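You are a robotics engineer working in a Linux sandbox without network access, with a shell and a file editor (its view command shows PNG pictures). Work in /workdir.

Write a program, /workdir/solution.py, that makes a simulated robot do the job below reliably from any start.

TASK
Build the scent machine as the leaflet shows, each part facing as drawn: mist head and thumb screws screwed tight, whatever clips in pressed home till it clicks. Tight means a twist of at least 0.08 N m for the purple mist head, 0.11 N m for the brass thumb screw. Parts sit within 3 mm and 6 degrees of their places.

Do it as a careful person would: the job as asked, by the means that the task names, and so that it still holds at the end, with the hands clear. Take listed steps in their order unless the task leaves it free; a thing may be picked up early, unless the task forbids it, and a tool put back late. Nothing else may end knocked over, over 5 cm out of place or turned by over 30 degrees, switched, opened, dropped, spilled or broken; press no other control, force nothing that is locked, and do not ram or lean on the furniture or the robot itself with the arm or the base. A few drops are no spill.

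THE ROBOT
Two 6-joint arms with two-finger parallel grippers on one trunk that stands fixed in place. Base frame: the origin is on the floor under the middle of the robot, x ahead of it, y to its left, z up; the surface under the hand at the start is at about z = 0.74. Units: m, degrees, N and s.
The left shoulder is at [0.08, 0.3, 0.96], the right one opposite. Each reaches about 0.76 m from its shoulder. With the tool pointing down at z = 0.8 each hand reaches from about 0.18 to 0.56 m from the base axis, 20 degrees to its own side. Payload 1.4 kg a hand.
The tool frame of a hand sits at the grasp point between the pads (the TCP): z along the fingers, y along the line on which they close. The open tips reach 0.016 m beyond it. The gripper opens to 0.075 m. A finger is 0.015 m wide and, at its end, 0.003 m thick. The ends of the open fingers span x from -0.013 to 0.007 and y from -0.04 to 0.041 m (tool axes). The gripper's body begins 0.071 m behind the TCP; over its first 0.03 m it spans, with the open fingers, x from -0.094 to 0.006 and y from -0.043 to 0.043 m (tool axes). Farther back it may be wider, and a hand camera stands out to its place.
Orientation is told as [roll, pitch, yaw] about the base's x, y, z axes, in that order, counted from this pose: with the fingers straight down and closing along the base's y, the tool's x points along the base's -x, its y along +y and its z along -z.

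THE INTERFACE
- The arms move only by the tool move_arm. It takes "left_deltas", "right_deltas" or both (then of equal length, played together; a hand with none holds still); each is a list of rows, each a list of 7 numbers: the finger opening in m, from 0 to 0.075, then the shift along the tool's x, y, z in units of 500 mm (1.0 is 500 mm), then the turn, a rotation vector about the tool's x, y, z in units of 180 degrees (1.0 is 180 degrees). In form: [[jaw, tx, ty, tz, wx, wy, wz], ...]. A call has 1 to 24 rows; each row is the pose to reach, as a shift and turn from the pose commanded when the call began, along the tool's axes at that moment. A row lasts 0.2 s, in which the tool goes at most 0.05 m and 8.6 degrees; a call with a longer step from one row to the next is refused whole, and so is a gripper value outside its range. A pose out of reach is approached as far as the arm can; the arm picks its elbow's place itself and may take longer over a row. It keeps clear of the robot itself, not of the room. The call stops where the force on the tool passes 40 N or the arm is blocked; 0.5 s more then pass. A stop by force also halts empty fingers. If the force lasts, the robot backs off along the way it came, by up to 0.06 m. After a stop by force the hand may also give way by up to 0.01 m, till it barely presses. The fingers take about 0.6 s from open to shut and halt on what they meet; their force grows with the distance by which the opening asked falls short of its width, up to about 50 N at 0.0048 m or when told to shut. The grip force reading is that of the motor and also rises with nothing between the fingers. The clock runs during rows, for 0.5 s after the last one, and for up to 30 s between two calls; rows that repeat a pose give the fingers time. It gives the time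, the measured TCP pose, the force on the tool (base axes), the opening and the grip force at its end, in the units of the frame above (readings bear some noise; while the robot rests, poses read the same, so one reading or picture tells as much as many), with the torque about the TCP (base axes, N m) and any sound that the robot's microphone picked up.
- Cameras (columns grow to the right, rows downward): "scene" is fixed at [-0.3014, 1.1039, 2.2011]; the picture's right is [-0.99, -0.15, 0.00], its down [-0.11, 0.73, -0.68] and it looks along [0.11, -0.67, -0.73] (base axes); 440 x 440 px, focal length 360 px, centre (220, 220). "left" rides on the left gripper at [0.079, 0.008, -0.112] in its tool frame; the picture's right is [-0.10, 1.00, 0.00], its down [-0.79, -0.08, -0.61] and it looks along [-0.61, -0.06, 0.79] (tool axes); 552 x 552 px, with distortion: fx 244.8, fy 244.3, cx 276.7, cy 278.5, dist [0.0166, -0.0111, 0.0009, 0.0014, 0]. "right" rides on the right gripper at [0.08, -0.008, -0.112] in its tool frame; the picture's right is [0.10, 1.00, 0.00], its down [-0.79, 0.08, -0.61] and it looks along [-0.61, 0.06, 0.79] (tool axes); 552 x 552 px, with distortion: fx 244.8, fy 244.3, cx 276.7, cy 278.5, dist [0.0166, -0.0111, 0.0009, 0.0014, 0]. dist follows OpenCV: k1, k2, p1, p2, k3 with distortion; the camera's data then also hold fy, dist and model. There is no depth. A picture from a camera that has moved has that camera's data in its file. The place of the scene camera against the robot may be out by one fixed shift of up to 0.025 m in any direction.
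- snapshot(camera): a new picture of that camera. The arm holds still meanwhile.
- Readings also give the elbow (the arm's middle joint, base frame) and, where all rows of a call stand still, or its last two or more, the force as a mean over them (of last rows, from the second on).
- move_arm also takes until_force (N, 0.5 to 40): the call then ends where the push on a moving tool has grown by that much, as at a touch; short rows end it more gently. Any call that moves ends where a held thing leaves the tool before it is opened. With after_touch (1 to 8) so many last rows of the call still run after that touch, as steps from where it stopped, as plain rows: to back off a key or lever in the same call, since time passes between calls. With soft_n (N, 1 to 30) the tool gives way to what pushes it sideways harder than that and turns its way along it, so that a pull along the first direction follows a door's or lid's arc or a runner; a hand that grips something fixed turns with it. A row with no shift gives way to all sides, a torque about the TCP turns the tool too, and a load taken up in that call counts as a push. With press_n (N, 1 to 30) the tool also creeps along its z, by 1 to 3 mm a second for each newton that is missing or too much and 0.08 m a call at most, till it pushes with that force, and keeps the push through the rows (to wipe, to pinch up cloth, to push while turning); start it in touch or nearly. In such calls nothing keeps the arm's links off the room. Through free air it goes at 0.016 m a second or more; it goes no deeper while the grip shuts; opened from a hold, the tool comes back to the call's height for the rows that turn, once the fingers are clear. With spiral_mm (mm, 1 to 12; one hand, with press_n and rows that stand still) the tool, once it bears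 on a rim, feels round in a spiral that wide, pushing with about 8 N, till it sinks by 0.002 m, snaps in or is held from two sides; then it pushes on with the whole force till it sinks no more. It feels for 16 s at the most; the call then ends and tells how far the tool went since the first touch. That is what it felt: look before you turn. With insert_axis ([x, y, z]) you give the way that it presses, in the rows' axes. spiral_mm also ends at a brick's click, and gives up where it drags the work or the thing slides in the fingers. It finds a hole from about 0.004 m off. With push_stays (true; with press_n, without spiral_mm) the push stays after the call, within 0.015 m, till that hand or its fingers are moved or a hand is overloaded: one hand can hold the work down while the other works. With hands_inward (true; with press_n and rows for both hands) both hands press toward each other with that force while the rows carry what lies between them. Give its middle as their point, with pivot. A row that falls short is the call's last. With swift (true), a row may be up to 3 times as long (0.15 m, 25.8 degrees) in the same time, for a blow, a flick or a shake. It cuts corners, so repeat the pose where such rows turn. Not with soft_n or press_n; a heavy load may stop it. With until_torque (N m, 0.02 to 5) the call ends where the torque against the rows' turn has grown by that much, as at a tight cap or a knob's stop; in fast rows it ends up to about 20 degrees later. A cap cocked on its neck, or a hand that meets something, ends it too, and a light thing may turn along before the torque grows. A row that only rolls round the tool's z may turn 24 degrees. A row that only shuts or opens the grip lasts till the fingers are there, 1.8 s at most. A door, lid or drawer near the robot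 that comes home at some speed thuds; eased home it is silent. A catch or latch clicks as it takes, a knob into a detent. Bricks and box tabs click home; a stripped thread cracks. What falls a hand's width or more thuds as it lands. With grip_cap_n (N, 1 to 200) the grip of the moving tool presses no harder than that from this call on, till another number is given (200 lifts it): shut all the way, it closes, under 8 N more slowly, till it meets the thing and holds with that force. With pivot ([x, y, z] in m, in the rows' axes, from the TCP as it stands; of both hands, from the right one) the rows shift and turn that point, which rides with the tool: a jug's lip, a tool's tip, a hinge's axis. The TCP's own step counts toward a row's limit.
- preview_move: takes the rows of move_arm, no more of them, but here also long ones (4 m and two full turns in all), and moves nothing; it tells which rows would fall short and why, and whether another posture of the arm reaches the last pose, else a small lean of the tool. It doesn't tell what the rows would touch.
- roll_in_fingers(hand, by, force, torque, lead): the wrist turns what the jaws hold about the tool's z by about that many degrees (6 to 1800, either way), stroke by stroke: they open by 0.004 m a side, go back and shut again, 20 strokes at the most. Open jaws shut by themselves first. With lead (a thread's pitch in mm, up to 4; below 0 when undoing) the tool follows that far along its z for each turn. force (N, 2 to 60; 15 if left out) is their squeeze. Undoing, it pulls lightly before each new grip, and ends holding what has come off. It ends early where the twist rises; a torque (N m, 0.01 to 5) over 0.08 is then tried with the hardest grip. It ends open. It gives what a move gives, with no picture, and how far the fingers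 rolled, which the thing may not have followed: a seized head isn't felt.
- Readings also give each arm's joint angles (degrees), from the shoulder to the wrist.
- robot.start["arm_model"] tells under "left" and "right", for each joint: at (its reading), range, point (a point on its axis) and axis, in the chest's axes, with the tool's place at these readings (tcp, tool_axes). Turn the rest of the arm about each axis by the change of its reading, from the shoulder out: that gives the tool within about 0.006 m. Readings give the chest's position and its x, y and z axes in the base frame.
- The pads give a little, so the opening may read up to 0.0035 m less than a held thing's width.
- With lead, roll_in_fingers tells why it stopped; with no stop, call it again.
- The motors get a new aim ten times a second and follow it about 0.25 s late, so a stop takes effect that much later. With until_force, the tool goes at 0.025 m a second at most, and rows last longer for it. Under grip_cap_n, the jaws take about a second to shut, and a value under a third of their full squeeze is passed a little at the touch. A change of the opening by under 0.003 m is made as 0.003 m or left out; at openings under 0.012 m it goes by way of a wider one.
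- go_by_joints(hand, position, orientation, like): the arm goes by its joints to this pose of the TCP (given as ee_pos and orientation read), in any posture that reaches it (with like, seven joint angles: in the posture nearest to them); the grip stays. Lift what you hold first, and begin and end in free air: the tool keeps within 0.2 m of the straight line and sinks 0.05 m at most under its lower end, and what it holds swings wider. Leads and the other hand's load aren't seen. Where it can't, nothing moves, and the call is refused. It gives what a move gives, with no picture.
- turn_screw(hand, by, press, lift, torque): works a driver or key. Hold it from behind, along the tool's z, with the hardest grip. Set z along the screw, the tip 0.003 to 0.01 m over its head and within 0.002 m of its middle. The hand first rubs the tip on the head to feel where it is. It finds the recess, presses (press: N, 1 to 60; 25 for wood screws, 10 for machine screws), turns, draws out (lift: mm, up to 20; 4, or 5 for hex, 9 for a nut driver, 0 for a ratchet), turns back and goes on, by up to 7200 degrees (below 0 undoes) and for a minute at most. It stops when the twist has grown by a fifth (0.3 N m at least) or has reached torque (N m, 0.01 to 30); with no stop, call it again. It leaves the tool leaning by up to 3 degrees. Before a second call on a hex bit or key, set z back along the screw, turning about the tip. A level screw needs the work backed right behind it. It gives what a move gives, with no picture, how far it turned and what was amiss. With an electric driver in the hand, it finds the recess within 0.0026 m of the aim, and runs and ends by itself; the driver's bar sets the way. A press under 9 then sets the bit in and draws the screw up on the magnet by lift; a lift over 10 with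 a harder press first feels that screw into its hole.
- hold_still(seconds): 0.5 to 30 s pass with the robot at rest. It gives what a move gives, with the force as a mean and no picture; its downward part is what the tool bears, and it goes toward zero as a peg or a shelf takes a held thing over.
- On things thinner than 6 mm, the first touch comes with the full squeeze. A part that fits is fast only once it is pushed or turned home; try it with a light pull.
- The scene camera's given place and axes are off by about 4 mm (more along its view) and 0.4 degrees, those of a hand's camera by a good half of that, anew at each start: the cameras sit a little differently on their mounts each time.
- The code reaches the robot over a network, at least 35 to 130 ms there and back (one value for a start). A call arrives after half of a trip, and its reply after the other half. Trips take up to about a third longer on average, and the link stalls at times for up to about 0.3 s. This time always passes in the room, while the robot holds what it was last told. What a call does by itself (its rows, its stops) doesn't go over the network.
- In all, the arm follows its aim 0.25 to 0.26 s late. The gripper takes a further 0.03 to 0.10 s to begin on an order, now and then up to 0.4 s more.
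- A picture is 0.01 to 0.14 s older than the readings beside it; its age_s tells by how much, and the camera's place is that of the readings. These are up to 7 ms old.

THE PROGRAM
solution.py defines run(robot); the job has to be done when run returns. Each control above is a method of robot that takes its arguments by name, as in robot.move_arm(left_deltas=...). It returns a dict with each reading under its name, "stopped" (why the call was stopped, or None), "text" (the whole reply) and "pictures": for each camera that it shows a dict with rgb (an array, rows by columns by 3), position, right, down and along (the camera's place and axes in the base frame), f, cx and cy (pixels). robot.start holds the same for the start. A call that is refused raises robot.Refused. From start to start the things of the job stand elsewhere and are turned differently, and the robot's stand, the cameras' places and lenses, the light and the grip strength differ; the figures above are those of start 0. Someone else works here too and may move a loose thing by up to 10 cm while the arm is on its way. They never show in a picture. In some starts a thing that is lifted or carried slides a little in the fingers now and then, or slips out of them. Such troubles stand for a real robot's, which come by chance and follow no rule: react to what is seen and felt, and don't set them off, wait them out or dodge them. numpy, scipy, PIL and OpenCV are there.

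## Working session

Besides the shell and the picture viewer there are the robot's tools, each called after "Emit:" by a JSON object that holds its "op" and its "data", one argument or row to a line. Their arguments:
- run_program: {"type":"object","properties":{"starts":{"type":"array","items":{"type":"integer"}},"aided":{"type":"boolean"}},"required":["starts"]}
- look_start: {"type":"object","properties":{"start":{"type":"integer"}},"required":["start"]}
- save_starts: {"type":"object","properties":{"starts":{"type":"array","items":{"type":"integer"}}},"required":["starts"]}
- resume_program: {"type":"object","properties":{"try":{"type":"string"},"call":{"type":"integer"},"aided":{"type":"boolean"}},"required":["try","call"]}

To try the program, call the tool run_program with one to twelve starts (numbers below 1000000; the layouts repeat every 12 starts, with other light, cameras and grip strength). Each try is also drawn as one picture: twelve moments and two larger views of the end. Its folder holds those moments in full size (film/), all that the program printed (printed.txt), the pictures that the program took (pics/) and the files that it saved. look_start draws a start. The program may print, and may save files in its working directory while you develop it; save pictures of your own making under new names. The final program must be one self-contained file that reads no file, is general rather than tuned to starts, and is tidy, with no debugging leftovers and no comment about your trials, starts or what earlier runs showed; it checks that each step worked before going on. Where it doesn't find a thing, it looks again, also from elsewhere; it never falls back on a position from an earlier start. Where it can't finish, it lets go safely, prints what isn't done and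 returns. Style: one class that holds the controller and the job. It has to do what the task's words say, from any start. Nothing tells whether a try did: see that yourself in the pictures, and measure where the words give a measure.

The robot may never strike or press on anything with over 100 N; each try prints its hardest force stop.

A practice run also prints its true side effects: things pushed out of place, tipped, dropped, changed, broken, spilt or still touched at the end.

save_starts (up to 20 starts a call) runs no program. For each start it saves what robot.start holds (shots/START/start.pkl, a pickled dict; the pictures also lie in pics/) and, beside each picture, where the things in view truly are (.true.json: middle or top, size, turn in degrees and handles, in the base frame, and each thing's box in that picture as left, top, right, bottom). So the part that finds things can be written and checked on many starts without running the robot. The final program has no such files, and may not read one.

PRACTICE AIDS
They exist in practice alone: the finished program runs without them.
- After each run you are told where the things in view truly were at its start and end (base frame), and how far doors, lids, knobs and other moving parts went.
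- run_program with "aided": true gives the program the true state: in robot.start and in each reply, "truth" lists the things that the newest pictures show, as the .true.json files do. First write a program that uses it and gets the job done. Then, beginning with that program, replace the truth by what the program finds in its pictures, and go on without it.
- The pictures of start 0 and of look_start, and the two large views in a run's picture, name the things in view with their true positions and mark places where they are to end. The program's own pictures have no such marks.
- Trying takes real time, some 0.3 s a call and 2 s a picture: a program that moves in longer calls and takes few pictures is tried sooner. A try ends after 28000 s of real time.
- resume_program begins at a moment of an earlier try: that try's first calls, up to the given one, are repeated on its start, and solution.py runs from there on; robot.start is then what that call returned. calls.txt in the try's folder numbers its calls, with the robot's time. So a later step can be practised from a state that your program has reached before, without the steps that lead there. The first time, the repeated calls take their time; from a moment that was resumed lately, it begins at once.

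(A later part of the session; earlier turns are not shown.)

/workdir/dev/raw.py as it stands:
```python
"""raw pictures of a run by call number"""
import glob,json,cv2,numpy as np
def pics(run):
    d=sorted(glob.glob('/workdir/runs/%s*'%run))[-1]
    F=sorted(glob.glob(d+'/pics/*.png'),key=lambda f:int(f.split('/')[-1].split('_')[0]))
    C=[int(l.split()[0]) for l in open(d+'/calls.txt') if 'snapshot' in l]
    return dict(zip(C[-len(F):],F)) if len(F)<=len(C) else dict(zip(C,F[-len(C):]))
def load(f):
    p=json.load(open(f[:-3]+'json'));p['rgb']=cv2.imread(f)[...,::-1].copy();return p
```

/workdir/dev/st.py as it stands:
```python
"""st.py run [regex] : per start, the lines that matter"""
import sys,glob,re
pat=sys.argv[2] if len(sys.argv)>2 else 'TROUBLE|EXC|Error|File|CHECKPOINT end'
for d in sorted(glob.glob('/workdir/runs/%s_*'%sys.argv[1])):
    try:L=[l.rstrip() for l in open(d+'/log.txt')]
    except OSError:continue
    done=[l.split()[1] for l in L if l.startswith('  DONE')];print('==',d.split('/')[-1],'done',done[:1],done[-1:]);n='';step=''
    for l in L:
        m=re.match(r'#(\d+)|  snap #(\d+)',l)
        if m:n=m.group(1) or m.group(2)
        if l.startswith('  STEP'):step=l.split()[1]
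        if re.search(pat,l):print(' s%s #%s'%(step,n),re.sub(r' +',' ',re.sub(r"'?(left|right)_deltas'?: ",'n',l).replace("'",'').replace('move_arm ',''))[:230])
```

Emit:
{"op": "run_program", "data": {
  "starts": [69,70,71,72,73,74,76,78,80],
  "aided": true
}}

```text
start 69: the program ran to its end; ended at 1950 s after 1213 calls; force stops 0; side effects: sm head is still touched; picture: runs/048_start69/film.png
truly, at the start (base frame, m): scent machine chassis middle [0.533, -0.069, 0.784], turned 109.0 degrees; black fan middle [0.639, -0.338, 0.766], turned -105.0 degrees; yellow air filter middle [0.453, -0.375, 0.768], turned -90.0 degrees; air pump middle [0.709, -0.322, 0.765], turned -132.0 degrees; square oil bottle middle [0.499, -0.34, 0.769], turned -158.0 degrees; white suction tube middle [0.501, -0.288, 0.769], turned -125.0 degrees; white cover middle [0.622, 0.235, 0.794], turned -90.0 degrees; blue cell middle [0.395, 0.297, 0.753], turned -176.0 degrees; blue cell middle [0.471, 0.349, 0.758], turned -90.0 degrees; blue cell middle [0.456, 0.251, 0.753], turned -18.0 degrees; blue cell middle [0.489, 0.074, 0.747], turned -179.0 degrees; red cell strap middle [0.519, 0.199, 0.751], turned 166.0 degrees; green circuit card middle [0.703, -0.407, 0.746], turned 90.0 degrees; orange air bridge middle [0.578, -0.381, 0.753], turned -35.0 degrees; brass thumb screw middle [0.398, -0.253, 0.752], turned 115.0 degrees; brass thumb screw middle [0.411, -0.457, 0.752], turned 54.0 degrees
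truly, at the end (base frame, m): scent machine chassis middle [0.443, -0.074, 0.784], turned -90.0 degrees; black fan middle [0.421, -0.066, 0.764], turned -89.0 degrees; yellow air filter middle [0.396, -0.067, 0.764], turned 90.0 degrees; air pump middle [0.461, -0.062, 0.769], turned -157.0 degrees; square oil bottle middle [0.468, -0.142, 0.767], turned 0.0 degrees; white suction tube middle [0.469, -0.141, 0.775], turned 56.0 degrees; white cover middle [0.623, 0.235, 0.794], turned -90.0 degrees; blue cell middle [0.48, 0.001, 0.763], turned -90.0 degrees; blue cell middle [0.404, 0.0, 0.763], turned -89.0 degrees; blue cell middle [0.429, 0.001, 0.763], turned -90.0 degrees; blue cell middle [0.455, 0.001, 0.763], turned -89.0 degrees; red cell strap middle [0.442, 0.001, 0.776], turned -90.0 degrees; green circuit card middle [0.419, -0.141, 0.766], turned -90.0 degrees; orange air bridge middle [0.461, -0.079, 0.794], turned 91.0 degrees; purple mist head middle [0.478, 0.048, 0.879], turned -66.0 degrees; brass thumb screw middle [0.398, -0.253, 0.752], turned 115.0 degrees

start 70: the program ran to its end; ended at 4594 s after 2187 calls; force stops 0; side effects: none; picture: runs/048_start70/film.png
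truly, at the start (base frame, m): scent machine chassis middle [0.566, -0.055, 0.784], turned -6.0 degrees; black fan middle [0.451, -0.322, 0.766], turned 74.0 degrees; yellow air filter middle [0.403, -0.375, 0.768], turned -90.0 degrees; air pump middle [0.443, -0.374, 0.771], turned 125.0 degrees; square oil bottle middle [0.538, -0.33, 0.769], turned -90.0 degrees; white suction tube middle [0.649, -0.228, 0.763], turned 72.0 degrees; white cover middle [0.572, 0.235, 0.794], turned -90.0 degrees; blue cell middle [0.343, 0.294, 0.752], turned 147.0 degrees; blue cell middle [0.422, 0.252, 0.753], turned -147.0 degrees; blue cell middle [0.43, 0.378, 0.747], turned 1.0 degrees; blue cell middle [0.478, 0.318, 0.756], turned -90.0 degrees; red cell strap middle [0.467, 0.18, 0.751], turned 0.0 degrees; green circuit card middle [0.345, -0.269, 0.745], turned 75.0 degrees; purple mist head middle [0.625, -0.475, 0.761], turned 51.0 degrees; brass thumb screw middle [0.624, -0.339, 0.758], turned 33.0 degrees; brass thumb screw middle [0.356, -0.496, 0.752], turned 110.0 degrees
truly, at the end (base frame, m): scent machine chassis middle [0.393, -0.091, 0.784], turned -90.0 degrees; black fan middle [0.371, -0.081, 0.77], turned 89.0 degrees; yellow air filter middle [0.347, -0.083, 0.764], turned -91.0 degrees; air pump middle [0.443, -0.376, 0.771], turned 126.0 degrees; square oil bottle middle [0.538, -0.331, 0.769], turned -90.0 degrees; white cover middle [0.572, 0.235, 0.794], turned -90.0 degrees; blue cell middle [0.38, -0.016, 0.763], turned -90.0 degrees; blue cell middle [0.431, -0.016, 0.763], turned -90.0 degrees; blue cell middle [0.406, -0.016, 0.763], turned -90.0 degrees; blue cell middle [0.355, -0.016, 0.763], turned -90.0 degrees; red cell strap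 middle [0.393, -0.016, 0.776], turned 90.0 degrees; green circuit card middle [0.369, -0.158, 0.767], turned -90.0 degrees; orange air bridge middle [0.56, -0.434, 0.753], turned 178.0 degrees; purple mist head middle [0.625, -0.475, 0.761], turned 51.0 degrees; brass thumb screw middle [0.356, -0.496, 0.752], turned 110.0 degrees; silver nozzle middle [0.41, 0.09, 0.749], turned -70.0 degrees

start 71: the program ran to its end; ended at 2793 s after 1732 calls; force stops 0; side effects: none; picture: runs/048_start71/film.png
truly, at the start (base frame, m): scent machine chassis middle [0.587, 0.073, 0.784], turned -116.0 degrees; black fan middle [0.572, -0.387, 0.746], turned 6.0 degrees; yellow air filter middle [0.453, -0.225, 0.768], turned -90.0 degrees; air pump middle [0.597, -0.138, 0.771], turned -80.0 degrees; square oil bottle middle [0.657, -0.304, 0.769], turned 72.0 degrees; white suction tube middle [0.415, -0.221, 0.773], turned 169.0 degrees; white cover middle [0.622, 0.385, 0.794], turned -90.0 degrees; blue cell middle [0.521, 0.528, 0.747], turned 10.0 degrees; blue cell middle [0.452, 0.288, 0.753], turned -99.0 degrees; blue cell middle [0.565, 0.235, 0.747], turned 177.0 degrees; blue cell middle [0.419, 0.553, 0.747], turned -140.0 degrees; red cell strap middle [0.517, 0.33, 0.751], turned 0.0 degrees; green circuit card middle [0.551, -0.119, 0.75], turned -41.0 degrees; orange air bridge middle [0.509, -0.166, 0.753], turned -104.0 degrees; purple mist head middle [0.479, -0.303, 0.761], turned 25.0 degrees; brass thumb screw middle [0.462, -0.371, 0.752], turned 155.0 degrees
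truly, at the end (base frame, m): scent machine chassis middle [0.434, 0.038, 0.784], turned -89.0 degrees; white cover middle [0.434, 0.039, 0.791], turned -89.0 degrees; brass thumb screw middle [0.387, -0.058, 0.819], turned 114.0 degrees; brass thumb screw middle [0.482, 0.073, 0.819], turned -167.0 degrees; silver nozzle middle [0.46, -0.029, 0.828], turned 46.0 degrees; black timer wheel middle [0.387, -0.007, 0.827], turned 68.0 degrees; machine parts board middle [0.553, 0.383, 0.745], turned -90.0 degrees

start 72: the program ran to its end; ended at 2492 s after 1527 calls; force stops 0; side effects: none; picture: runs/048_start72/film.png
truly, at the start (base frame, m): scent machine chassis middle [0.51, -0.123, 0.784], turned 97.0 degrees; black fan middle [0.524, -0.286, 0.76], turned 25.0 degrees; yellow air filter middle [0.412, -0.449, 0.768], turned -90.0 degrees; air pump middle [0.628, -0.402, 0.771], turned -40.0 degrees; square oil bottle middle [0.567, -0.437, 0.769], turned 28.0 degrees; white suction tube middle [0.493, -0.483, 0.763], turned -118.0 degrees; white cover middle [0.572, 0.185, 0.794], turned -90.0 degrees; blue cell middle [0.343, 0.3, 0.747], turned -69.0 degrees; blue cell middle [0.42, 0.18, 0.753], turned 40.0 degrees; blue cell middle [0.448, 0.268, 0.756], turned -90.0 degrees; blue cell middle [0.428, 0.103, 0.753], turned 107.0 degrees; red cell strap middle [0.467, 0.13, 0.751], turned 0.0 degrees; green circuit card middle [0.361, -0.555, 0.746], turned -76.0 degrees; orange air bridge middle [0.46, -0.416, 0.753], turned 100.0 degrees; purple mist head middle [0.593, -0.338, 0.761], turned -168.0 degrees; brass thumb screw middle [0.641, -0.508, 0.758], turned 83.0 degrees
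truly, at the end (base frame, m): scent machine chassis middle [0.399, -0.096, 0.784], turned -94.0 degrees; white cover middle [0.4, -0.096, 0.791], turned -94.0 degrees; brass thumb screw middle [0.449, -0.065, 0.819], turned 162.0 degrees; brass thumb screw middle [0.345, -0.189, 0.819], turned 118.0 degrees; silver nozzle middle [0.42, -0.166, 0.829], turned 28.0 degrees; black timer wheel middle [0.35, -0.138, 0.827], turned -140.0 degrees; machine fittings board middle [0.512, -0.449, 0.763], turned -90.0 degrees; machine parts board middle [0.506, 0.187, 0.745], turned -90.0 degrees

start 73: the program ran to its end; ended at 2387 s after 1478 calls; force stops 0; side effects: none; picture: runs/048_start73/film.png
truly, at the start (base frame, m): scent machine chassis middle [0.575, -0.076, 0.784], turned 43.0 degrees; black fan middle [0.544, -0.309, 0.766], turned -104.0 degrees; yellow air filter middle [0.453, -0.375, 0.768], turned -90.0 degrees; air pump middle [0.395, -0.315, 0.765], turned 93.0 degrees; square oil bottle middle [0.48, -0.448, 0.769], turned 180.0 degrees; white suction tube middle [0.67, -0.288, 0.769], turned -111.0 degrees; white cover middle [0.622, 0.235, 0.794], turned -90.0 degrees; blue cell middle [0.404, 0.299, 0.755], turned 14.0 degrees; blue cell middle [0.46, 0.052, 0.747], turned 35.0 degrees; blue cell middle [0.384, 0.195, 0.747], turned 25.0 degrees; blue cell middle [0.499, 0.335, 0.758], turned -4.0 degrees; red cell strap middle [0.517, 0.18, 0.751], turned 0.0 degrees; orange air bridge middle [0.494, -0.279, 0.753], turned 55.0 degrees; purple mist head middle [0.605, -0.406, 0.761], turned -170.0 degrees; brass thumb screw middle [0.423, -0.495, 0.758], turned 59.0 degrees; brass thumb screw middle [0.666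, -0.446, 0.758], turned -125.0 degrees
truly, at the end (base frame, m): scent machine chassis middle [0.431, -0.078, 0.784], turned -89.0 degrees; white cover middle [0.431, -0.078, 0.791], turned -89.0 degrees; brass thumb screw middle [0.384, -0.174, 0.819], turned 93.0 degrees; brass thumb screw middle [0.479, -0.043, 0.819], turned -51.0 degrees; silver nozzle middle [0.456, -0.145, 0.829], turned -53.0 degrees; black timer wheel middle [0.385, -0.123, 0.827], turned 24.0 degrees; machine fittings board middle [0.553, -0.375, 0.763], turned -90.0 degrees

start 74: the program ran to its end; ended at 3515 s after 1978 calls; force stops 0; side effects: none; picture: runs/048_start74/film.png
truly, at the start (base frame, m): scent machine chassis middle [0.586, 0.016, 0.784], turned -174.0 degrees; black fan middle [0.573, -0.178, 0.766], turned -137.0 degrees; yellow air filter middle [0.453, -0.275, 0.768], turned -90.0 degrees; air pump middle [0.5, -0.233, 0.771], turned 98.0 degrees; square oil bottle middle [0.573, -0.339, 0.769], turned -124.0 degrees; white cover middle [0.622, 0.335, 0.794], turned -90.0 degrees; blue cell middle [0.449, 0.295, 0.753], turned 59.0 degrees; blue cell middle [0.522, 0.483, 0.747], turned 9.0 degrees; blue cell middle [0.612, 0.492, 0.747], turned -5.0 degrees; blue cell middle [0.434, 0.435, 0.758], turned 67.0 degrees; red cell strap middle [0.517, 0.28, 0.751], turned 0.0 degrees; green circuit card middle [0.41, -0.137, 0.747], turned -69.0 degrees; orange air bridge middle [0.512, -0.121, 0.747], turned 3.0 degrees; brass thumb screw middle [0.396, -0.312, 0.752], turned 52.0 degrees; brass thumb screw middle [0.529, -0.457, 0.752], turned 97.0 degrees; silver nozzle middle [0.472, 0.297, 0.755], turned 157.0 degrees
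truly, at the end (base frame, m): scent machine chassis middle [0.438, 0.028, 0.784], turned -89.0 degrees; white cover middle [0.438, 0.028, 0.791], turned -89.0 degrees; brass thumb screw middle [0.391, -0.069, 0.819], turned 70.0 degrees; brass thumb screw middle [0.486, 0.062, 0.819], turned -107.0 degrees; silver nozzle middle [0.464, -0.04, 0.829], turned -115.0 degrees; black timer wheel middle [0.391, -0.018, 0.827], turned -139.0 degrees; machine parts board middle [0.553, 0.335, 0.745], turned -90.0 degrees; machine fittings board middle [0.553, -0.275, 0.763], turned -90.0 degrees

start 76: the program did not end by itself; ended at 240 s after 115 calls; force stops 0; side effects: none; picture: runs/048_start76/film.png
truly, at the start (base frame, m): scent machine chassis middle [0.559, -0.075, 0.784], turned -162.0 degrees; black fan middle [0.434, -0.394, 0.763], turned 92.0 degrees; yellow air filter middle [0.455, -0.375, 0.768], turned -90.0 degrees; air pump middle [0.712, -0.359, 0.765], turned -33.0 degrees; square oil bottle middle [0.551, -0.335, 0.769], turned 39.0 degrees; white suction tube middle [0.408, -0.515, 0.763], turned -135.0 degrees; white cover middle [0.623, 0.238, 0.794], turned -92.0 degrees; blue cell middle [0.569, 0.388, 0.747], turned -13.0 degrees; blue cell middle [0.483, 0.367, 0.758], turned 60.0 degrees; blue cell middle [0.4, 0.166, 0.754], turned -161.0 degrees; blue cell middle [0.377, 0.193, 0.747], turned 116.0 degrees; red cell strap middle [0.517, 0.187, 0.751], turned -2.0 degrees; green circuit card middle [0.571, -0.237, 0.746], turned 169.0 degrees; orange air bridge middle [0.705, -0.229, 0.747], turned -178.0 degrees; purple mist head middle [0.496, -0.34, 0.761], turned 14.0 degrees; brass thumb screw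 middle [0.575, -0.481, 0.758], turned -87.0 degrees
truly, at the end (base frame, m): scent machine chassis middle [0.559, -0.075, 0.784], turned -162.0 degrees; black fan middle [0.434, -0.394, 0.763], turned 92.0 degrees; yellow air filter middle [0.455, -0.375, 0.768], turned -90.0 degrees; white suction tube middle [0.408, -0.515, 0.763], turned -135.0 degrees; white cover middle [0.623, 0.238, 0.794], turned -92.0 degrees; blue cell middle [0.569, 0.388, 0.747], turned -13.0 degrees; blue cell middle [0.483, 0.367, 0.758], turned 60.0 degrees; blue cell middle [0.4, 0.166, 0.754], turned -161.0 degrees; blue cell middle [0.377, 0.193, 0.747], turned 116.0 degrees; red cell strap middle [0.517, 0.187, 0.751], turned -2.0 degrees; green circuit card middle [0.571, -0.237, 0.746], turned 169.0 degrees; brass thumb screw middle [0.748, -0.44, 0.75], turned 169.0 degrees; brass thumb screw middle [0.575, -0.481, 0.758], turned -87.0 degrees; silver nozzle middle [0.543, 0.086, 0.749], turned 13.0 degrees; black timer wheel middle [0.475, 0.262, 0.753], turned -112.0 degrees; machine parts board middle [0.555, 0.24, 0.745], turned -92.0 degrees

start 78: the program ran to its end; ended at 3269 s after 1745 calls; force stops 0; side effects: none; picture: runs/048_start78/film.png
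truly, at the start (base frame, m): scent machine chassis middle [0.52, 0.075, 0.784], turned 175.0 degrees; black fan middle [0.413, -0.368, 0.76], turned 175.0 degrees; yellow air filter middle [0.453, -0.225, 0.768], turned -90.0 degrees; air pump middle [0.593, -0.132, 0.771], turned 96.0 degrees; square oil bottle middle [0.637, -0.323, 0.769], turned -56.0 degrees; white suction tube middle [0.562, -0.183, 0.769], turned 133.0 degrees; white cover middle [0.622, 0.385, 0.794], turned -90.0 degrees; blue cell middle [0.395, 0.401, 0.747], turned 104.0 degrees; blue cell middle [0.467, 0.302, 0.753], turned 89.0 degrees; blue cell middle [0.465, 0.413, 0.753], turned 43.0 degrees; blue cell middle [0.386, 0.533, 0.747], turned 24.0 degrees; red cell strap middle [0.488, 0.236, 0.745], turned 88.0 degrees; green circuit card middle [0.392, -0.082, 0.744], turned -141.0 degrees; orange air bridge middle [0.65, -0.261, 0.753], turned 173.0 degrees; purple mist head middle [0.514, -0.179, 0.761], turned -34.0 degrees; brass thumb screw middle [0.696, -0.083, 0.752], turned 30.0 degrees
truly, at the end (base frame, m): scent machine chassis middle [0.444, 0.116, 0.784], turned -88.0 degrees; square oil bottle middle [0.47, 0.049, 0.767], turned 2.0 degrees; white cover middle [0.622, 0.385, 0.794], turned -90.0 degrees; purple mist head middle [0.516, -0.181, 0.761], turned -47.0 degrees; brass thumb screw middle [0.696, -0.083, 0.752], turned 30.0 degrees; brass thumb screw middle [0.399, -0.219, 0.752], turned -164.0 degrees; machine parts board middle [0.553, 0.385, 0.745], turned -90.0 degrees; machine fittings board middle [0.553, -0.225, 0.763], turned -90.0 degrees

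start 80: the program ran to its end; ended at 2673 s after 1653 calls; force stops 1, the hardest at 40 N; side effects: none; picture: runs/048_start80/film.png
truly, at the start (base frame, m): scent machine chassis middle [0.506, 0.051, 0.784], turned -93.0 degrees; black fan middle [0.401, -0.284, 0.76], turned 106.0 degrees; yellow air filter middle [0.471, -0.297, 0.768], turned -90.0 degrees; air pump middle [0.53, -0.134, 0.765], turned -171.0 degrees; square oil bottle middle [0.61, -0.298, 0.769], turned 176.0 degrees; white suction tube middle [0.464, -0.255, 0.769], turned 48.0 degrees; white cover middle [0.622, 0.349, 0.794], turned -89.0 degrees; blue cell middle [0.393, 0.465, 0.747], turned -81.0 degrees; blue cell middle [0.467, 0.429, 0.756], turned -89.0 degrees; blue cell middle [0.386, 0.295, 0.747], turned 133.0 degrees; blue cell middle [0.546, 0.496, 0.747], turned 0.0 degrees; red cell strap middle [0.518, 0.292, 0.751], turned 1.0 degrees; green circuit card middle [0.448, -0.121, 0.744], turned -113.0 degrees; orange air bridge middle [0.617, -0.184, 0.753], turned -9.0 degrees; purple mist head middle [0.686, -0.133, 0.755], turned -12.0 degrees; brass thumb screw middle [0.663, -0.352, 0.758], turned 167.0 degrees
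truly, at the end (base frame, m): scent machine chassis middle [0.434, 0.08, 0.784], turned -88.0 degrees; white cover middle [0.434, 0.079, 0.791], turned -88.0 degrees; brass thumb screw middle [0.39, -0.018, 0.819], turned 120.0 degrees; brass thumb screw middle [0.481, 0.115, 0.819], turned -105.0 degrees; silver nozzle middle [0.461, 0.012, 0.829], turned 45.0 degrees; black timer wheel middle [0.389, 0.033, 0.827], turned 84.0 degrees; machine parts board middle [0.553, 0.348, 0.745], turned -89.0 degrees
```

```bash
cd /workdir; cp -r src src_048; python3 dev/st.py 048; tail -n 3 runs/048_start*/log.txt | cut -c1-250; cat runs/048_start76/printed.txt | tail; dmesg 2>/dev/null | tail -5
```

```text
== 048_start69 done ['0'] ['11']
 s4 #382  TROUBLE the fingers shut to 18 mm on the card
 s4 #471  TROUBLE there is no way to take the card
 s4 #496  TROUBLE the fingers shut to 0 mm on the card
 s4 #513  TROUBLE the right hand did not get through its move (None)
 s4 #535  TROUBLE the card is not in the fingers as it should be
 s4 #575  TROUBLE the fingers shut to 27 mm on the card
 s4 #605  TROUBLE the fingers shut to 9 mm on the card
 s4 #622  TROUBLE the card is not in the fingers as it should be
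 s4 #666  TROUBLE the card cannot be handed over as it is held
 s10 #1041  TROUBLE the tube is not in the fingers as it should be
 s12 #1165  TROUBLE the fingers shut to 0 mm on the mist head
 s12 #1165  TROUBLE the left arm does not take its commands
 s12 #1165  TROUBLE the left arm does not take its commands
 s12 #1165  TROUBLE the left arm does not take its commands
 s12 #1165  TROUBLE the left arm does not take its commands
 s12 #1165  TROUBLE the left arm does not take its commands
 s12 #1165  TROUBLE the left arm does not take its commands
 s12 #1165  TROUBLE the left arm does not take its commands
 s12 #1165  TROUBLE the left arm does not take its commands
 s12 #1165  TROUBLE the left arm does not take its commands
 s12 #1165  TROUBLE the left arm does not take its commands
 s12 #1165  TROUBLE the left arm does not take its commands
 s12 #1165  TROUBLE the left arm does not take its commands
 s12 #1165  TROUBLE the left arm does not take its commands
 s12 #1165  EXC Traceback (most recent call last):
 s12 #1165  File "/workdir/dev/devrun.py", line 51, in go
 s12 #1165  File "/workdir/dev/devrun.py", line 47, in complete
 s12 #1165  File "/workdir/dev/main.py", line 2520, in complete
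== 048_start70 done ['0'] ['6']
 s5 #587  TROUBLE the strap does not go in
 s7 #719  TROUBLE the fan does not sit in its place
 s7 #742  TROUBLE the fingers shut to 0 mm on the fan
 s7 #936  TROUBLE the fan is not where it was
 s7 #1131  TROUBLE the fingers shut to 0 mm on the fan
 s7 #1244  TROUBLE the fan is not where it was
 s7 #1287  TROUBLE the fingers shut to 0 mm on the fan
 s7 #1301  TROUBLE the fingers shut to 0 mm on the fan
 s7 #1484  TROUBLE the fan is not to be found
 s7 #1552  TROUBLE the fan is not where it was
 s7 #1584  TROUBLE the left hand did not get through its move (None)
 s7 #1726  TROUBLE the fingers shut to 0 mm on the fan
 s7 #1897  TROUBLE the fan is not to be found
 s7 #2046  TROUBLE the fan is not to be found
 s7 #2185  TROUBLE the fan is not to be found
 s7 #2185  EXC Traceback (most recent call last):
 s7 #2185  File "/workdir/dev/devrun.py", line 51, in go
 s7 #2185  File "/workdir/dev/devrun.py", line 47, in complete
 s7 #2185  File "/workdir/dev/main.py", line 2520, in complete
== 048_start71 done ['0'] ['17']
 s3 #266  TROUBLE the cell is not where it was
 s4 #360  TROUBLE the fingers shut to 55 mm on the card
 s16 #1474  TROUBLE the wheel does not go in
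 s16 #1603  TROUBLE the wheel does not go in
 s17 #1730  CHECKPOINT end call 1730 clock 2787 real 2200 cpu 203
== 048_start72 done ['0'] ['17']
 s16 #1388  TROUBLE the wheel is not where it was
 s16 #1402  TROUBLE the fingers shut to 22 mm on the wheel
 s17 #1473  TROUBLE the nozzle has to be taken in another way
 s17 #1485  TROUBLE the nozzle is not where it was
 s17 #1525  CHECKPOINT end call 1525 clock 2488 real 1902 cpu 186
== 048_start73 done ['0'] ['17']
 s7 #582  TROUBLE the fan does not sit in its place
 s17 #1420  TROUBLE the nozzle has to be taken in another way
 s17 #1468  TROUBLE the nozzle does not sit in its place
 s17 #1476  CHECKPOINT end call 1476 clock 2382 real 1909 cpu 185
== 048_start74 done ['0'] ['17']
 s #124  TROUBLE the left hand did not get through its move (None)
 s10 #786  TROUBLE the tube is not in the fingers as it should be
 s10 #902  TROUBLE the tube does not sit in its place
 s10 #1044  TROUBLE the tube cannot be put in as it is held
 s14 #1470  TROUBLE the screw does not sit in its place
 s17 #1924  TROUBLE the nozzle is not where it was
 s17 #1976  CHECKPOINT end call 1976 clock 3509 real 2469 cpu 250
== 048_start76 done [] []
== 048_start78 done ['0'] ['9']
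 s1 #258  TROUBLE the cell did not click
 s2 #287  TROUBLE the cell is not where it was
 s4 #404  TROUBLE the fingers shut to 11 mm on the card
 s10 #824  TROUBLE the tube does not sit in its place
 s10 #847  TROUBLE there is no way to take the tube
 s10 #855  TROUBLE there is no way to take the tube
 s10 #863  TROUBLE there is no way to take the tube
 s10 #1000  TROUBLE the tube is not to be found
 s10 #1105  TROUBLE the tube is not to be found
 s10 #1212  TROUBLE there is no way to take the tube
 s10 #1220  TROUBLE there is no way to take the tube
 s10 #1372  TROUBLE the tube is not to be found
 s10 #1482  TROUBLE there is no way to take the tube
 s10 #1490  TROUBLE there is no way to take the tube
 s10 #1498  TROUBLE there is no way to take the tube
 s10 #1638  TROUBLE the tube is not to be found
 s10 #1743  TROUBLE the tube is not to be found
 s10 #1743  EXC Traceback (most recent call last):
 s10 #1743  File "/workdir/dev/devrun.py", line 51, in go
 s10 #1743  File "/workdir/dev/devrun.py", line 47, in complete
 s10 #1743  File "/workdir/dev/main.py", line 2520, in complete
== 048_start80 done ['0'] ['17']
 s2 #254  TROUBLE the left hand did not get through its move (stopped in row 1 (left hand): the force on the tool passed its limit at 40 N (the readings are from after the stop); the commanded pose is now the measured one)
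 s6 #586  TROUBLE the filter cannot be put in as it is held
 s8 #724  TROUBLE the right hand did not get through its move (stopped in row 6 (right hand): the held thing left the tool; the commanded pose is now the measured one)
 s12 #1009  TROUBLE the mist head does not sit in its place
 s17 #1651  CHECKPOINT end call 1651 clock 2667 real 2067 cpu 207
==> runs/048_start69/log.txt <==
main.Trouble: the mist head could not be fitted

RSS 630 MB

==> runs/048_start70/log.txt <==
#2186 t4593 move_arm l {'left_deltas': 8} F[0.5, 0.2, -0.4] w75.1 g0 
#2187 t4594 move_arm r {'right_deltas': 1} F[-0.3, -0.9, -0.2] w75.1 g0 
RSS 670 MB

==> runs/048_start71/log.txt <==
#1731 t2792 move_arm l {'left_deltas': 17} F[1.0, 1.0, 0.9] w74.9 g0 
#1732 t2792 move_arm r {'right_deltas': 1} F[0.0, -0.4, 0.7] w31.8 g0 
RSS 669 MB

==> runs/048_start72/log.txt <==
#1526 t2491 move_arm r {'right_deltas': 12} F[1.1, 0.1, -0.6] w75.0 g0 
#1527 t2492 move_arm l {'left_deltas': 1} F[0.4, -0.2, 0.1] w74.7 g0 
RSS 670 MB

==> runs/048_start73/log.txt <==
#1477 t2386 move_arm r {'right_deltas': 12} F[0.2, -0.1, 0.7] w74.5 g0 
#1478 t2387 move_arm l {'left_deltas': 3} F[-1.1, 0.0, -0.3] w75.0 g0 
RSS 669 MB

==> runs/048_start74/log.txt <==
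#1977 t3513 move_arm l {'left_deltas': 17} F[-0.2, 1.4, -0.3] w74.7 g0 
#1978 t3515 move_arm r {'right_deltas': 3} F[0.4, -0.7, -0.6] w75.1 g0 
RSS 675 MB

==> runs/048_start76/log.txt <==
  anchor left 0.70 997.57 [-1.62  0.27 -1.12 -0.06 -0.07 -0.22]
  examine nozzle [(0.87, 0.71, ([ 0.23, -0.6 ,  0.37, -0.26,  1.14,  0.37])), (0.9, 0.73, ([  0.48,  -0.53,   0.08,  -1.07,   0.78, -67.32]))]
  stand [141.09] 12.77

==> runs/048_start78/log.txt <==
#1744 t3268 move_arm l {'left_deltas': 12} F[1.0, 0.2, 0.6] w74.9 g0 
#1745 t3269 move_arm r {'right_deltas': 1} F[-0.6, -0.7, -0.3] w74.9 g0 
RSS 620 MB

==> runs/048_start80/log.txt <==
#1652 t2672 move_arm l {'left_deltas': 15} F[1.2, -0.2, 0.7] w74.8 g0 stops so far: 1, the hardest at 40 N
#1653 t2673 move_arm r {'right_deltas': 1} F[0.4, -0.7, 0.3] w74.8 g0 stops so far: 1, the hardest at 40 N
RSS 685 MB
```

```bash
cd /workdir; grep -n "" runs/048_start69/log.txt | awk -F: '$2 ~ /STEP 12/{f=1} f' | head -120 | cut -c1-220; tail -n 50 runs/048_start69/calls.txt | head -8 | cut -c1-400
```

```text
2076:  STEP 12 mist head
2077:#1140 t1905 move_arm r {'right_deltas': 11} F[-3.6, 1.0, -0.2] w74.9 g0 
2078:  snap #1141 right
2079:  anchor right 0.20 785.79 [0. 0. 0. 0. 0. 0.]
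2080:#1142 t1909 move_arm r {'right_deltas': 17} F[1.1, 0.6, 0.5] w74.9 g0 
2081:  snap #1143 right
2082:  anchor right 0.28 1149.27 [0. 0. 0. 0. 0. 0.]
2083:  examine mist head [(0.96, 0.54, ([11.6 , -6.71,  0.67, -3.72, -0.03, -1.8 ])), (1.06, 0.6, ([ 12.32,  -7.17,   1.02, -66.36,  60.16,  -0.05]))]
2084:  plan mist head 6.81  right 1 30.00 [ -6.06   0.   -16.8 ] tilts 21.29 110.00 z 64.00 [inf, inf, inf, 20.5, 6.8]
2085:#1144 t1915 move_arm r {'right_deltas': 15} F[0.7, 0.1, -0.2] w45.8 g0 
2086:  snap #1145 right
2087:  anchor right 0.29 497.93 [0. 0. 0. 0. 0. 0.]
2088:  before mist head 1.10 0.65 [-1.14  1.84 -0.22  1.74  1.26  1.18]
2089:#1146 t1916 move_arm r {'right_deltas': 2} F[0.0, 0.2, -0.3] w45.8 g0 
2090:#1147 t1918 move_arm r {'right_deltas': 3} F[-4.3, 1.6, 0.0] w45.8 g0 
2091:#1148 t1919 move_arm r {'right_deltas': 1} F[-3.4, 0.7, 0.5] w45.8 g0 
2092:  settled [-0.59  0.06  1.69  0.39  0.32  0.13]
2093:#1149 t1920 move_arm r {'right_deltas': 2, 'grip_cap_n': 45} F[2.8, -0.8, 1.5] w28.5 g50 
2094:#1150 t1922 move_arm r {'right_deltas': 6} F[-5.3, 2.2, 0.1] w28.2 g50 
2095:  rose 25 21.36
2096:  snap #1151 right
2097:  held mist head 0.89 0.65 [-2.01 -0.    0.31  0.14 -0.01  0.38]
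2098:  handover 3.10 [460.  50. 150.] [ 0.    0.87 -0.5 ] [ 0.27 -0.77 -0.58] 30.00
2099:#1152 t1928 move_arm r {'right_deltas': 24} F[2.3, -0.6, -0.2] w28.2 g51 
2100:#1153 t1930 move_arm r {'right_deltas': 6} F[1.1, 0.1, -1.5] w28.2 g50 
2101:#1154 t1932 move_arm l {'left_deltas': 11} F[-1.5, 0.9, 0.2] w43.8 g0 
2102:#1155 t1935 move_arm r {'right_deltas': 13} F[-1.8, -1.2, 0.2] w28.2 g51 
2103:  snap #1156 right
2104:  held mist head 0.86 0.67 [-2.35 -0.02  0.22  0.07 -0.59  0.07]
2105:#1157 t1938 move_arm l {'left_deltas': 10} F[2.2, 0.6, 0.2] w43.8 g0 
2106:  snap #1158 left
2107:  before mist head 1.09 0.65 [-2.78 -6.62 -2.08  1.12 -0.57 -1.16]
2108:#1159 t1940 move_arm l {'left_deltas': 5} F[-1.6, -0.5, -2.2] w43.8 g0 
2109:#1160 t1942 move_arm l {'left_deltas': 4} F[-2.4, 2.7, 1.6] w43.8 g0 
2110:#1161 t1943 move_arm l {'left_deltas': 4} F[0.0, 3.9, 3.2] w43.8 g0 
2111:#1162 t1944 move_arm l {'left_deltas': 2} F[-0.6, 4.9, 2.9] w43.8 g0 
2112:#1163 t1945 move_arm l {'left_deltas': 2} F[-4.6, 5.5, 3.9] w43.8 g0 
2113:#1164 t1946 move_arm l {'left_deltas': 1} F[-0.6, 3.3, 2.7] w43.8 g0 
2114:  settled [ 1.72 -0.56  0.97 -0.16 -0.41  0.03]
2115:#1165 t1947 move_arm l {'left_deltas': 2, 'grip_cap_n': 45} F[-0.4, 3.1, 2.4] w0.0 g38 
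2116:  TROUBLE the fingers shut to 0 mm on the mist head 
2117:  TROUBLE the left arm does not take its commands 
2118:  TROUBLE the left arm does not take its commands 
2119:  TROUBLE the left arm does not take its commands 
2120:  TROUBLE the left arm does not take its commands 
2121:  TROUBLE the left arm does not take its commands 
2122:  TROUBLE the left arm does not take its commands 
2123:  TROUBLE the left arm does not take its commands 
2124:  TROUBLE the left arm does not take its commands 
2125:  TROUBLE the left arm does not take its commands 
2126:  TROUBLE the left arm does not take its commands 
2127:  TROUBLE the left arm does not take its commands 
2128:  TROUBLE the left arm does not take its commands 
2129:  TROUBLE the left arm does not take its commands 
2130:  EXC Traceback (most recent call last):
2131:  File "/workdir/dev/devrun.py", line 51, in go
2132:    for step in STEPS[max(first,0):last]:s.complete(step)
2133:                                         ~~~~~~~~~~^^^^^^
2134:  File "/workdir/dev/devrun.py", line 47, in complete
2135:    k=[x is step for x in STEPS].index(True);s.save('s%d'%k);s.note('STEP',k,step.kind);super().complete(step);s.note('DONE',k,step.kind)
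2136:                                                                                        ~~~~~~~~~~~~~~~~^^^^^^
2137:  File "/workdir/dev/main.py", line 2520, in complete
2138:    raise Trouble("the %s could not be fitted" % step.kind)
2139:main.Trouble: the mist head could not be fitted
2140:
2141:RSS 630 MB
1116 1860.6 s move_arm
1117 1860.7 s snapshot
1118 1866.3 s move_arm
1119 1868.1 s move_arm
1120 1868.2 s snapshot
1121 1869.8 s move_arm
1122 1869.8 s snapshot
1123 1871.4 s move_arm
```

View /workdir/runs/048_start69/film.png

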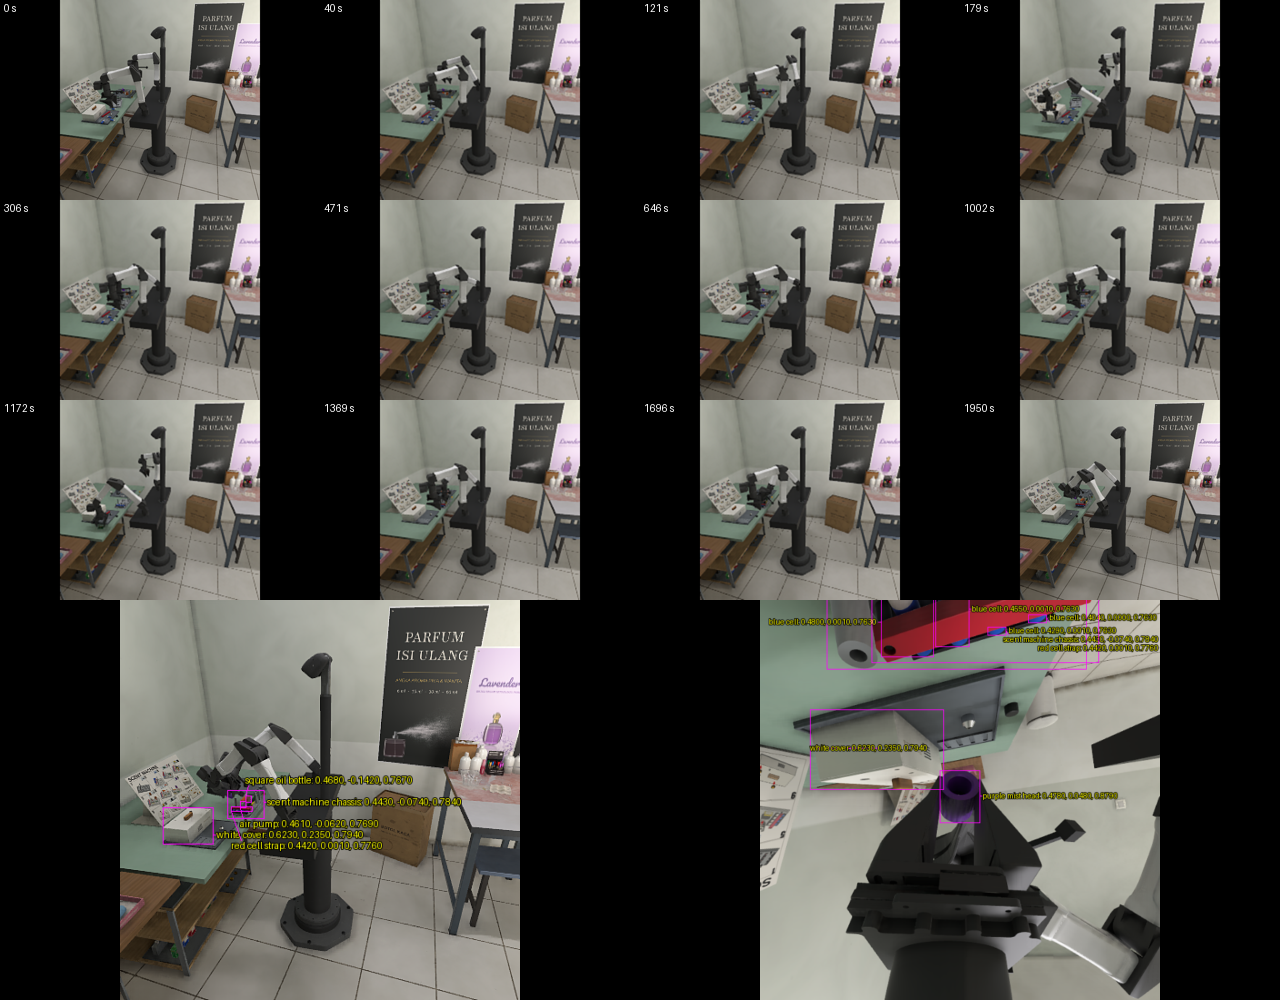

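```bash
cd /workdir; cat dev/lg.py; python3 dev/lg.py 048_start69 1140 1166 . >/dev/null; ls runs/048_start69/pics | tail -5; sed -n 1166,1170p runs/048_start69/calls.txt
```

```text
"""lg.py run lo hi [regex to skip] : log lines of calls lo..hi, plain moves left out; tiles the crops of that span"""
import sys,glob,re,cv2,numpy as np
d=sorted(glob.glob('/workdir/runs/%s*'%sys.argv[1]))[-1];lo,hi=int(sys.argv[2]),int(sys.argv[3]);n=0
skip=sys.argv[4] if len(sys.argv)>4 else '^$'
for l in open(d+'/log.txt'):
    l=l.rstrip();m=re.match(r'#(\d+)|  snap #(\d+)',l)
    if m:n=int(m.group(1) or m.group(2))
    if not lo<=n<=hi or l.startswith('  snap') or re.search(skip,l):continue
    if re.match(r"#\d+ t\d+ (move_arm . \{'\w+': \d+\}|go_to.*|go_by_joints . \{\}) F\[[^]]*\] w[-\d.]+ g[-\d]+ *$",l):continue
    l=re.sub(r"'?(left|right)_deltas'?: ",'n',l).replace("'",'').replace('move_arm ','').replace('stopped in row','row').replace('it sank and bears again, or is held from two sides','SANK')
    l=re.sub(r'(\d\.\d)\d+(?=[ \]])',r'\1',l) if '[' in l and not l.startswith('#') and not re.match(r'  (held|before|is_in|register|examine)',l) else l
    print(('' if l.startswith('#') else '%d'%n)+re.sub(r' +',' ',l)[:200])
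F=[f for f in sorted(glob.glob(d+'/c/*.png')) if lo<=int(f.split('/')[-1][:4])<=hi][:18]
if F:
    ims=[cv2.imread(f) for f in F];c=min(len(ims),6)
    while len(ims)%c:ims.append(ims[0]*0)
    cv2.imwrite('/workdir/pics/m.png',np.vstack([np.hstack(ims[i:i+c]) for i in range(0,len(ims),c)]))
990_right.png
996_right.json
996_right.png
999_right.json
999_right.png
```

View /workdir/pics/m.png

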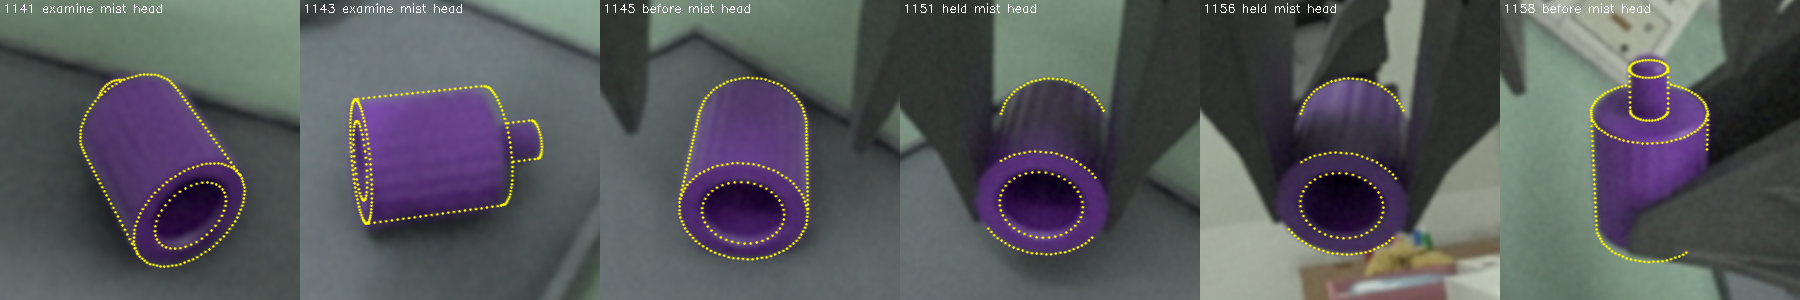

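```bash
cd /workdir; ls runs/048_start69/film; python3 - <<'EOF'
import cv2,glob,numpy as np
a=cv2.imread('runs/048_start69/pics/1158_left.png');b=cv2.imread('runs/048_start69/pics/1156_right.png')
f=cv2.imread('runs/048_start69/film.png')[700:900,860:1060]
cv2.imwrite('pics/m.png',np.hstack([a,b,cv2.resize(f,(552,552),interpolation=cv2.INTER_CUBIC)]))
EOF
grep -n '"mist head"' src/b_shapes.py; grep -h "handover" runs/048*/log.txt | wc -l
```

```text
00_0s.png
01_40s.png
02_121s.png
03_179s.png
04_306s.png
05_471s.png
06_646s.png
07_1002s.png
08_1172s.png
09_1369s.png
10_1696s.png
11_1950s.png
53:    "mist head": solid([cylinder(29.6, -23.7, 11.7, "purple"), cylinder(9.6, 11.7, 23.7, "purple"),
71:    "bridge": about("x", [0]), "mist head": about("x", [90, 0, 180]), "screw": about("x", [0, 90, 180]),
29[ WARN:0@0.008] global loadsave.cpp:275 findDecoder imread_('runs/048_start69/pics/1158_left.png'): can't open/read file: check file path/integrity
Traceback (most recent call last):
  File "<stdin>", line 4, in <module>
ValueError: all the input arrays must have same number of dimensions, but the array at index 0 has 1 dimension(s) and the array at index 1 has 3 dimension(s)
```

View /workdir/pics/m.png

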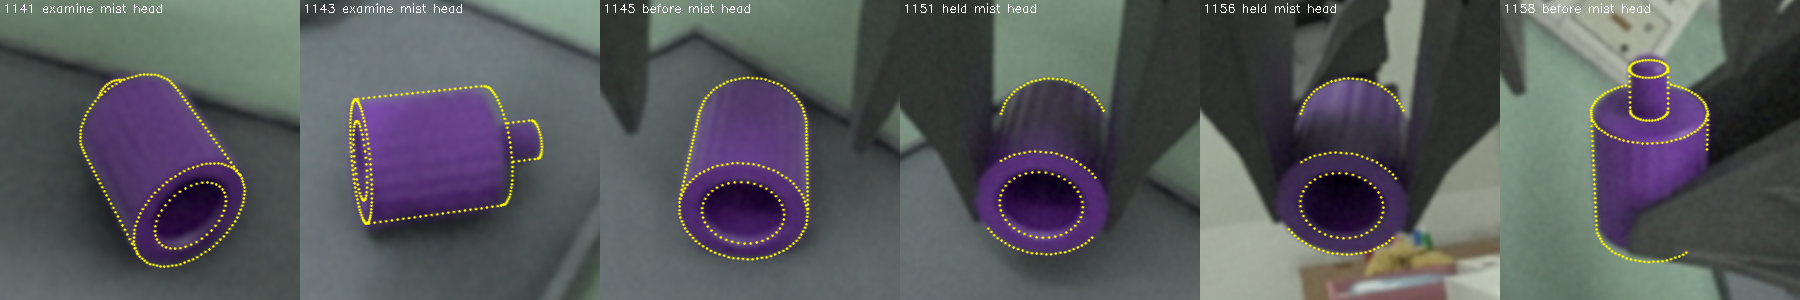

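```bash
cd /workdir; ls runs/048_start69/pics | sort -n | tail -6; cat dev/zoom.py; python3 - <<'EOF'
import cv2,glob,numpy as np
F=sorted(glob.glob('runs/048_start69/pics/*_left.png'),key=lambda f:int(f.split('/')[-1].split('_')[0]));print(F[-2:])
a=cv2.imread(F[-1])
f=cv2.imread('runs/048_start69/film.png')[720:900,870:1050]
cv2.imwrite('pics/m.png',np.hstack([a,cv2.resize(f,(552,552),interpolation=cv2.INTER_CUBIC)]))
EOF
```

```text
1211_right.json
1211_right.png
1216_right.json
1216_right.png
1218_left.json
1218_left.png
"""zoom.py run call[:u,v[,half]] ... : raw pictures (turned upright), zoomed"""
import sys;sys.path.insert(0,'/workdir/dev')
from raw import *
P=pics(sys.argv[1]);ims=[]
for a in sys.argv[2:]:
    k,_,r=a.partition(':');k=min(P,key=lambda n:abs(n-int(k)));u,v,h=(list(map(int,r.split(',')))+[90])[:3] if r else (276,370,180)
    im=cv2.imread(P[k])[::-1,::-1];im=cv2.getRectSubPix(np.ascontiguousarray(im),(2*h,2*h),(u,v))
    im=cv2.resize((np.clip(im/255*1.15,0,1)**.8*255).astype('u1'),(480,480),interpolation=cv2.INTER_CUBIC);cv2.putText(im,str(k),(3,14),0,.5,(0,255,255),1);ims.append(im)
c=min(len(ims),4)
while len(ims)%c:ims.append(ims[0]*0)
cv2.imwrite('/workdir/pics/m.png',np.vstack([np.hstack(ims[i:i+c]) for i in range(0,len(ims),c)]))
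['runs/048_start69/pics/983_left.png', 'runs/048_start69/pics/1218_left.png']
```

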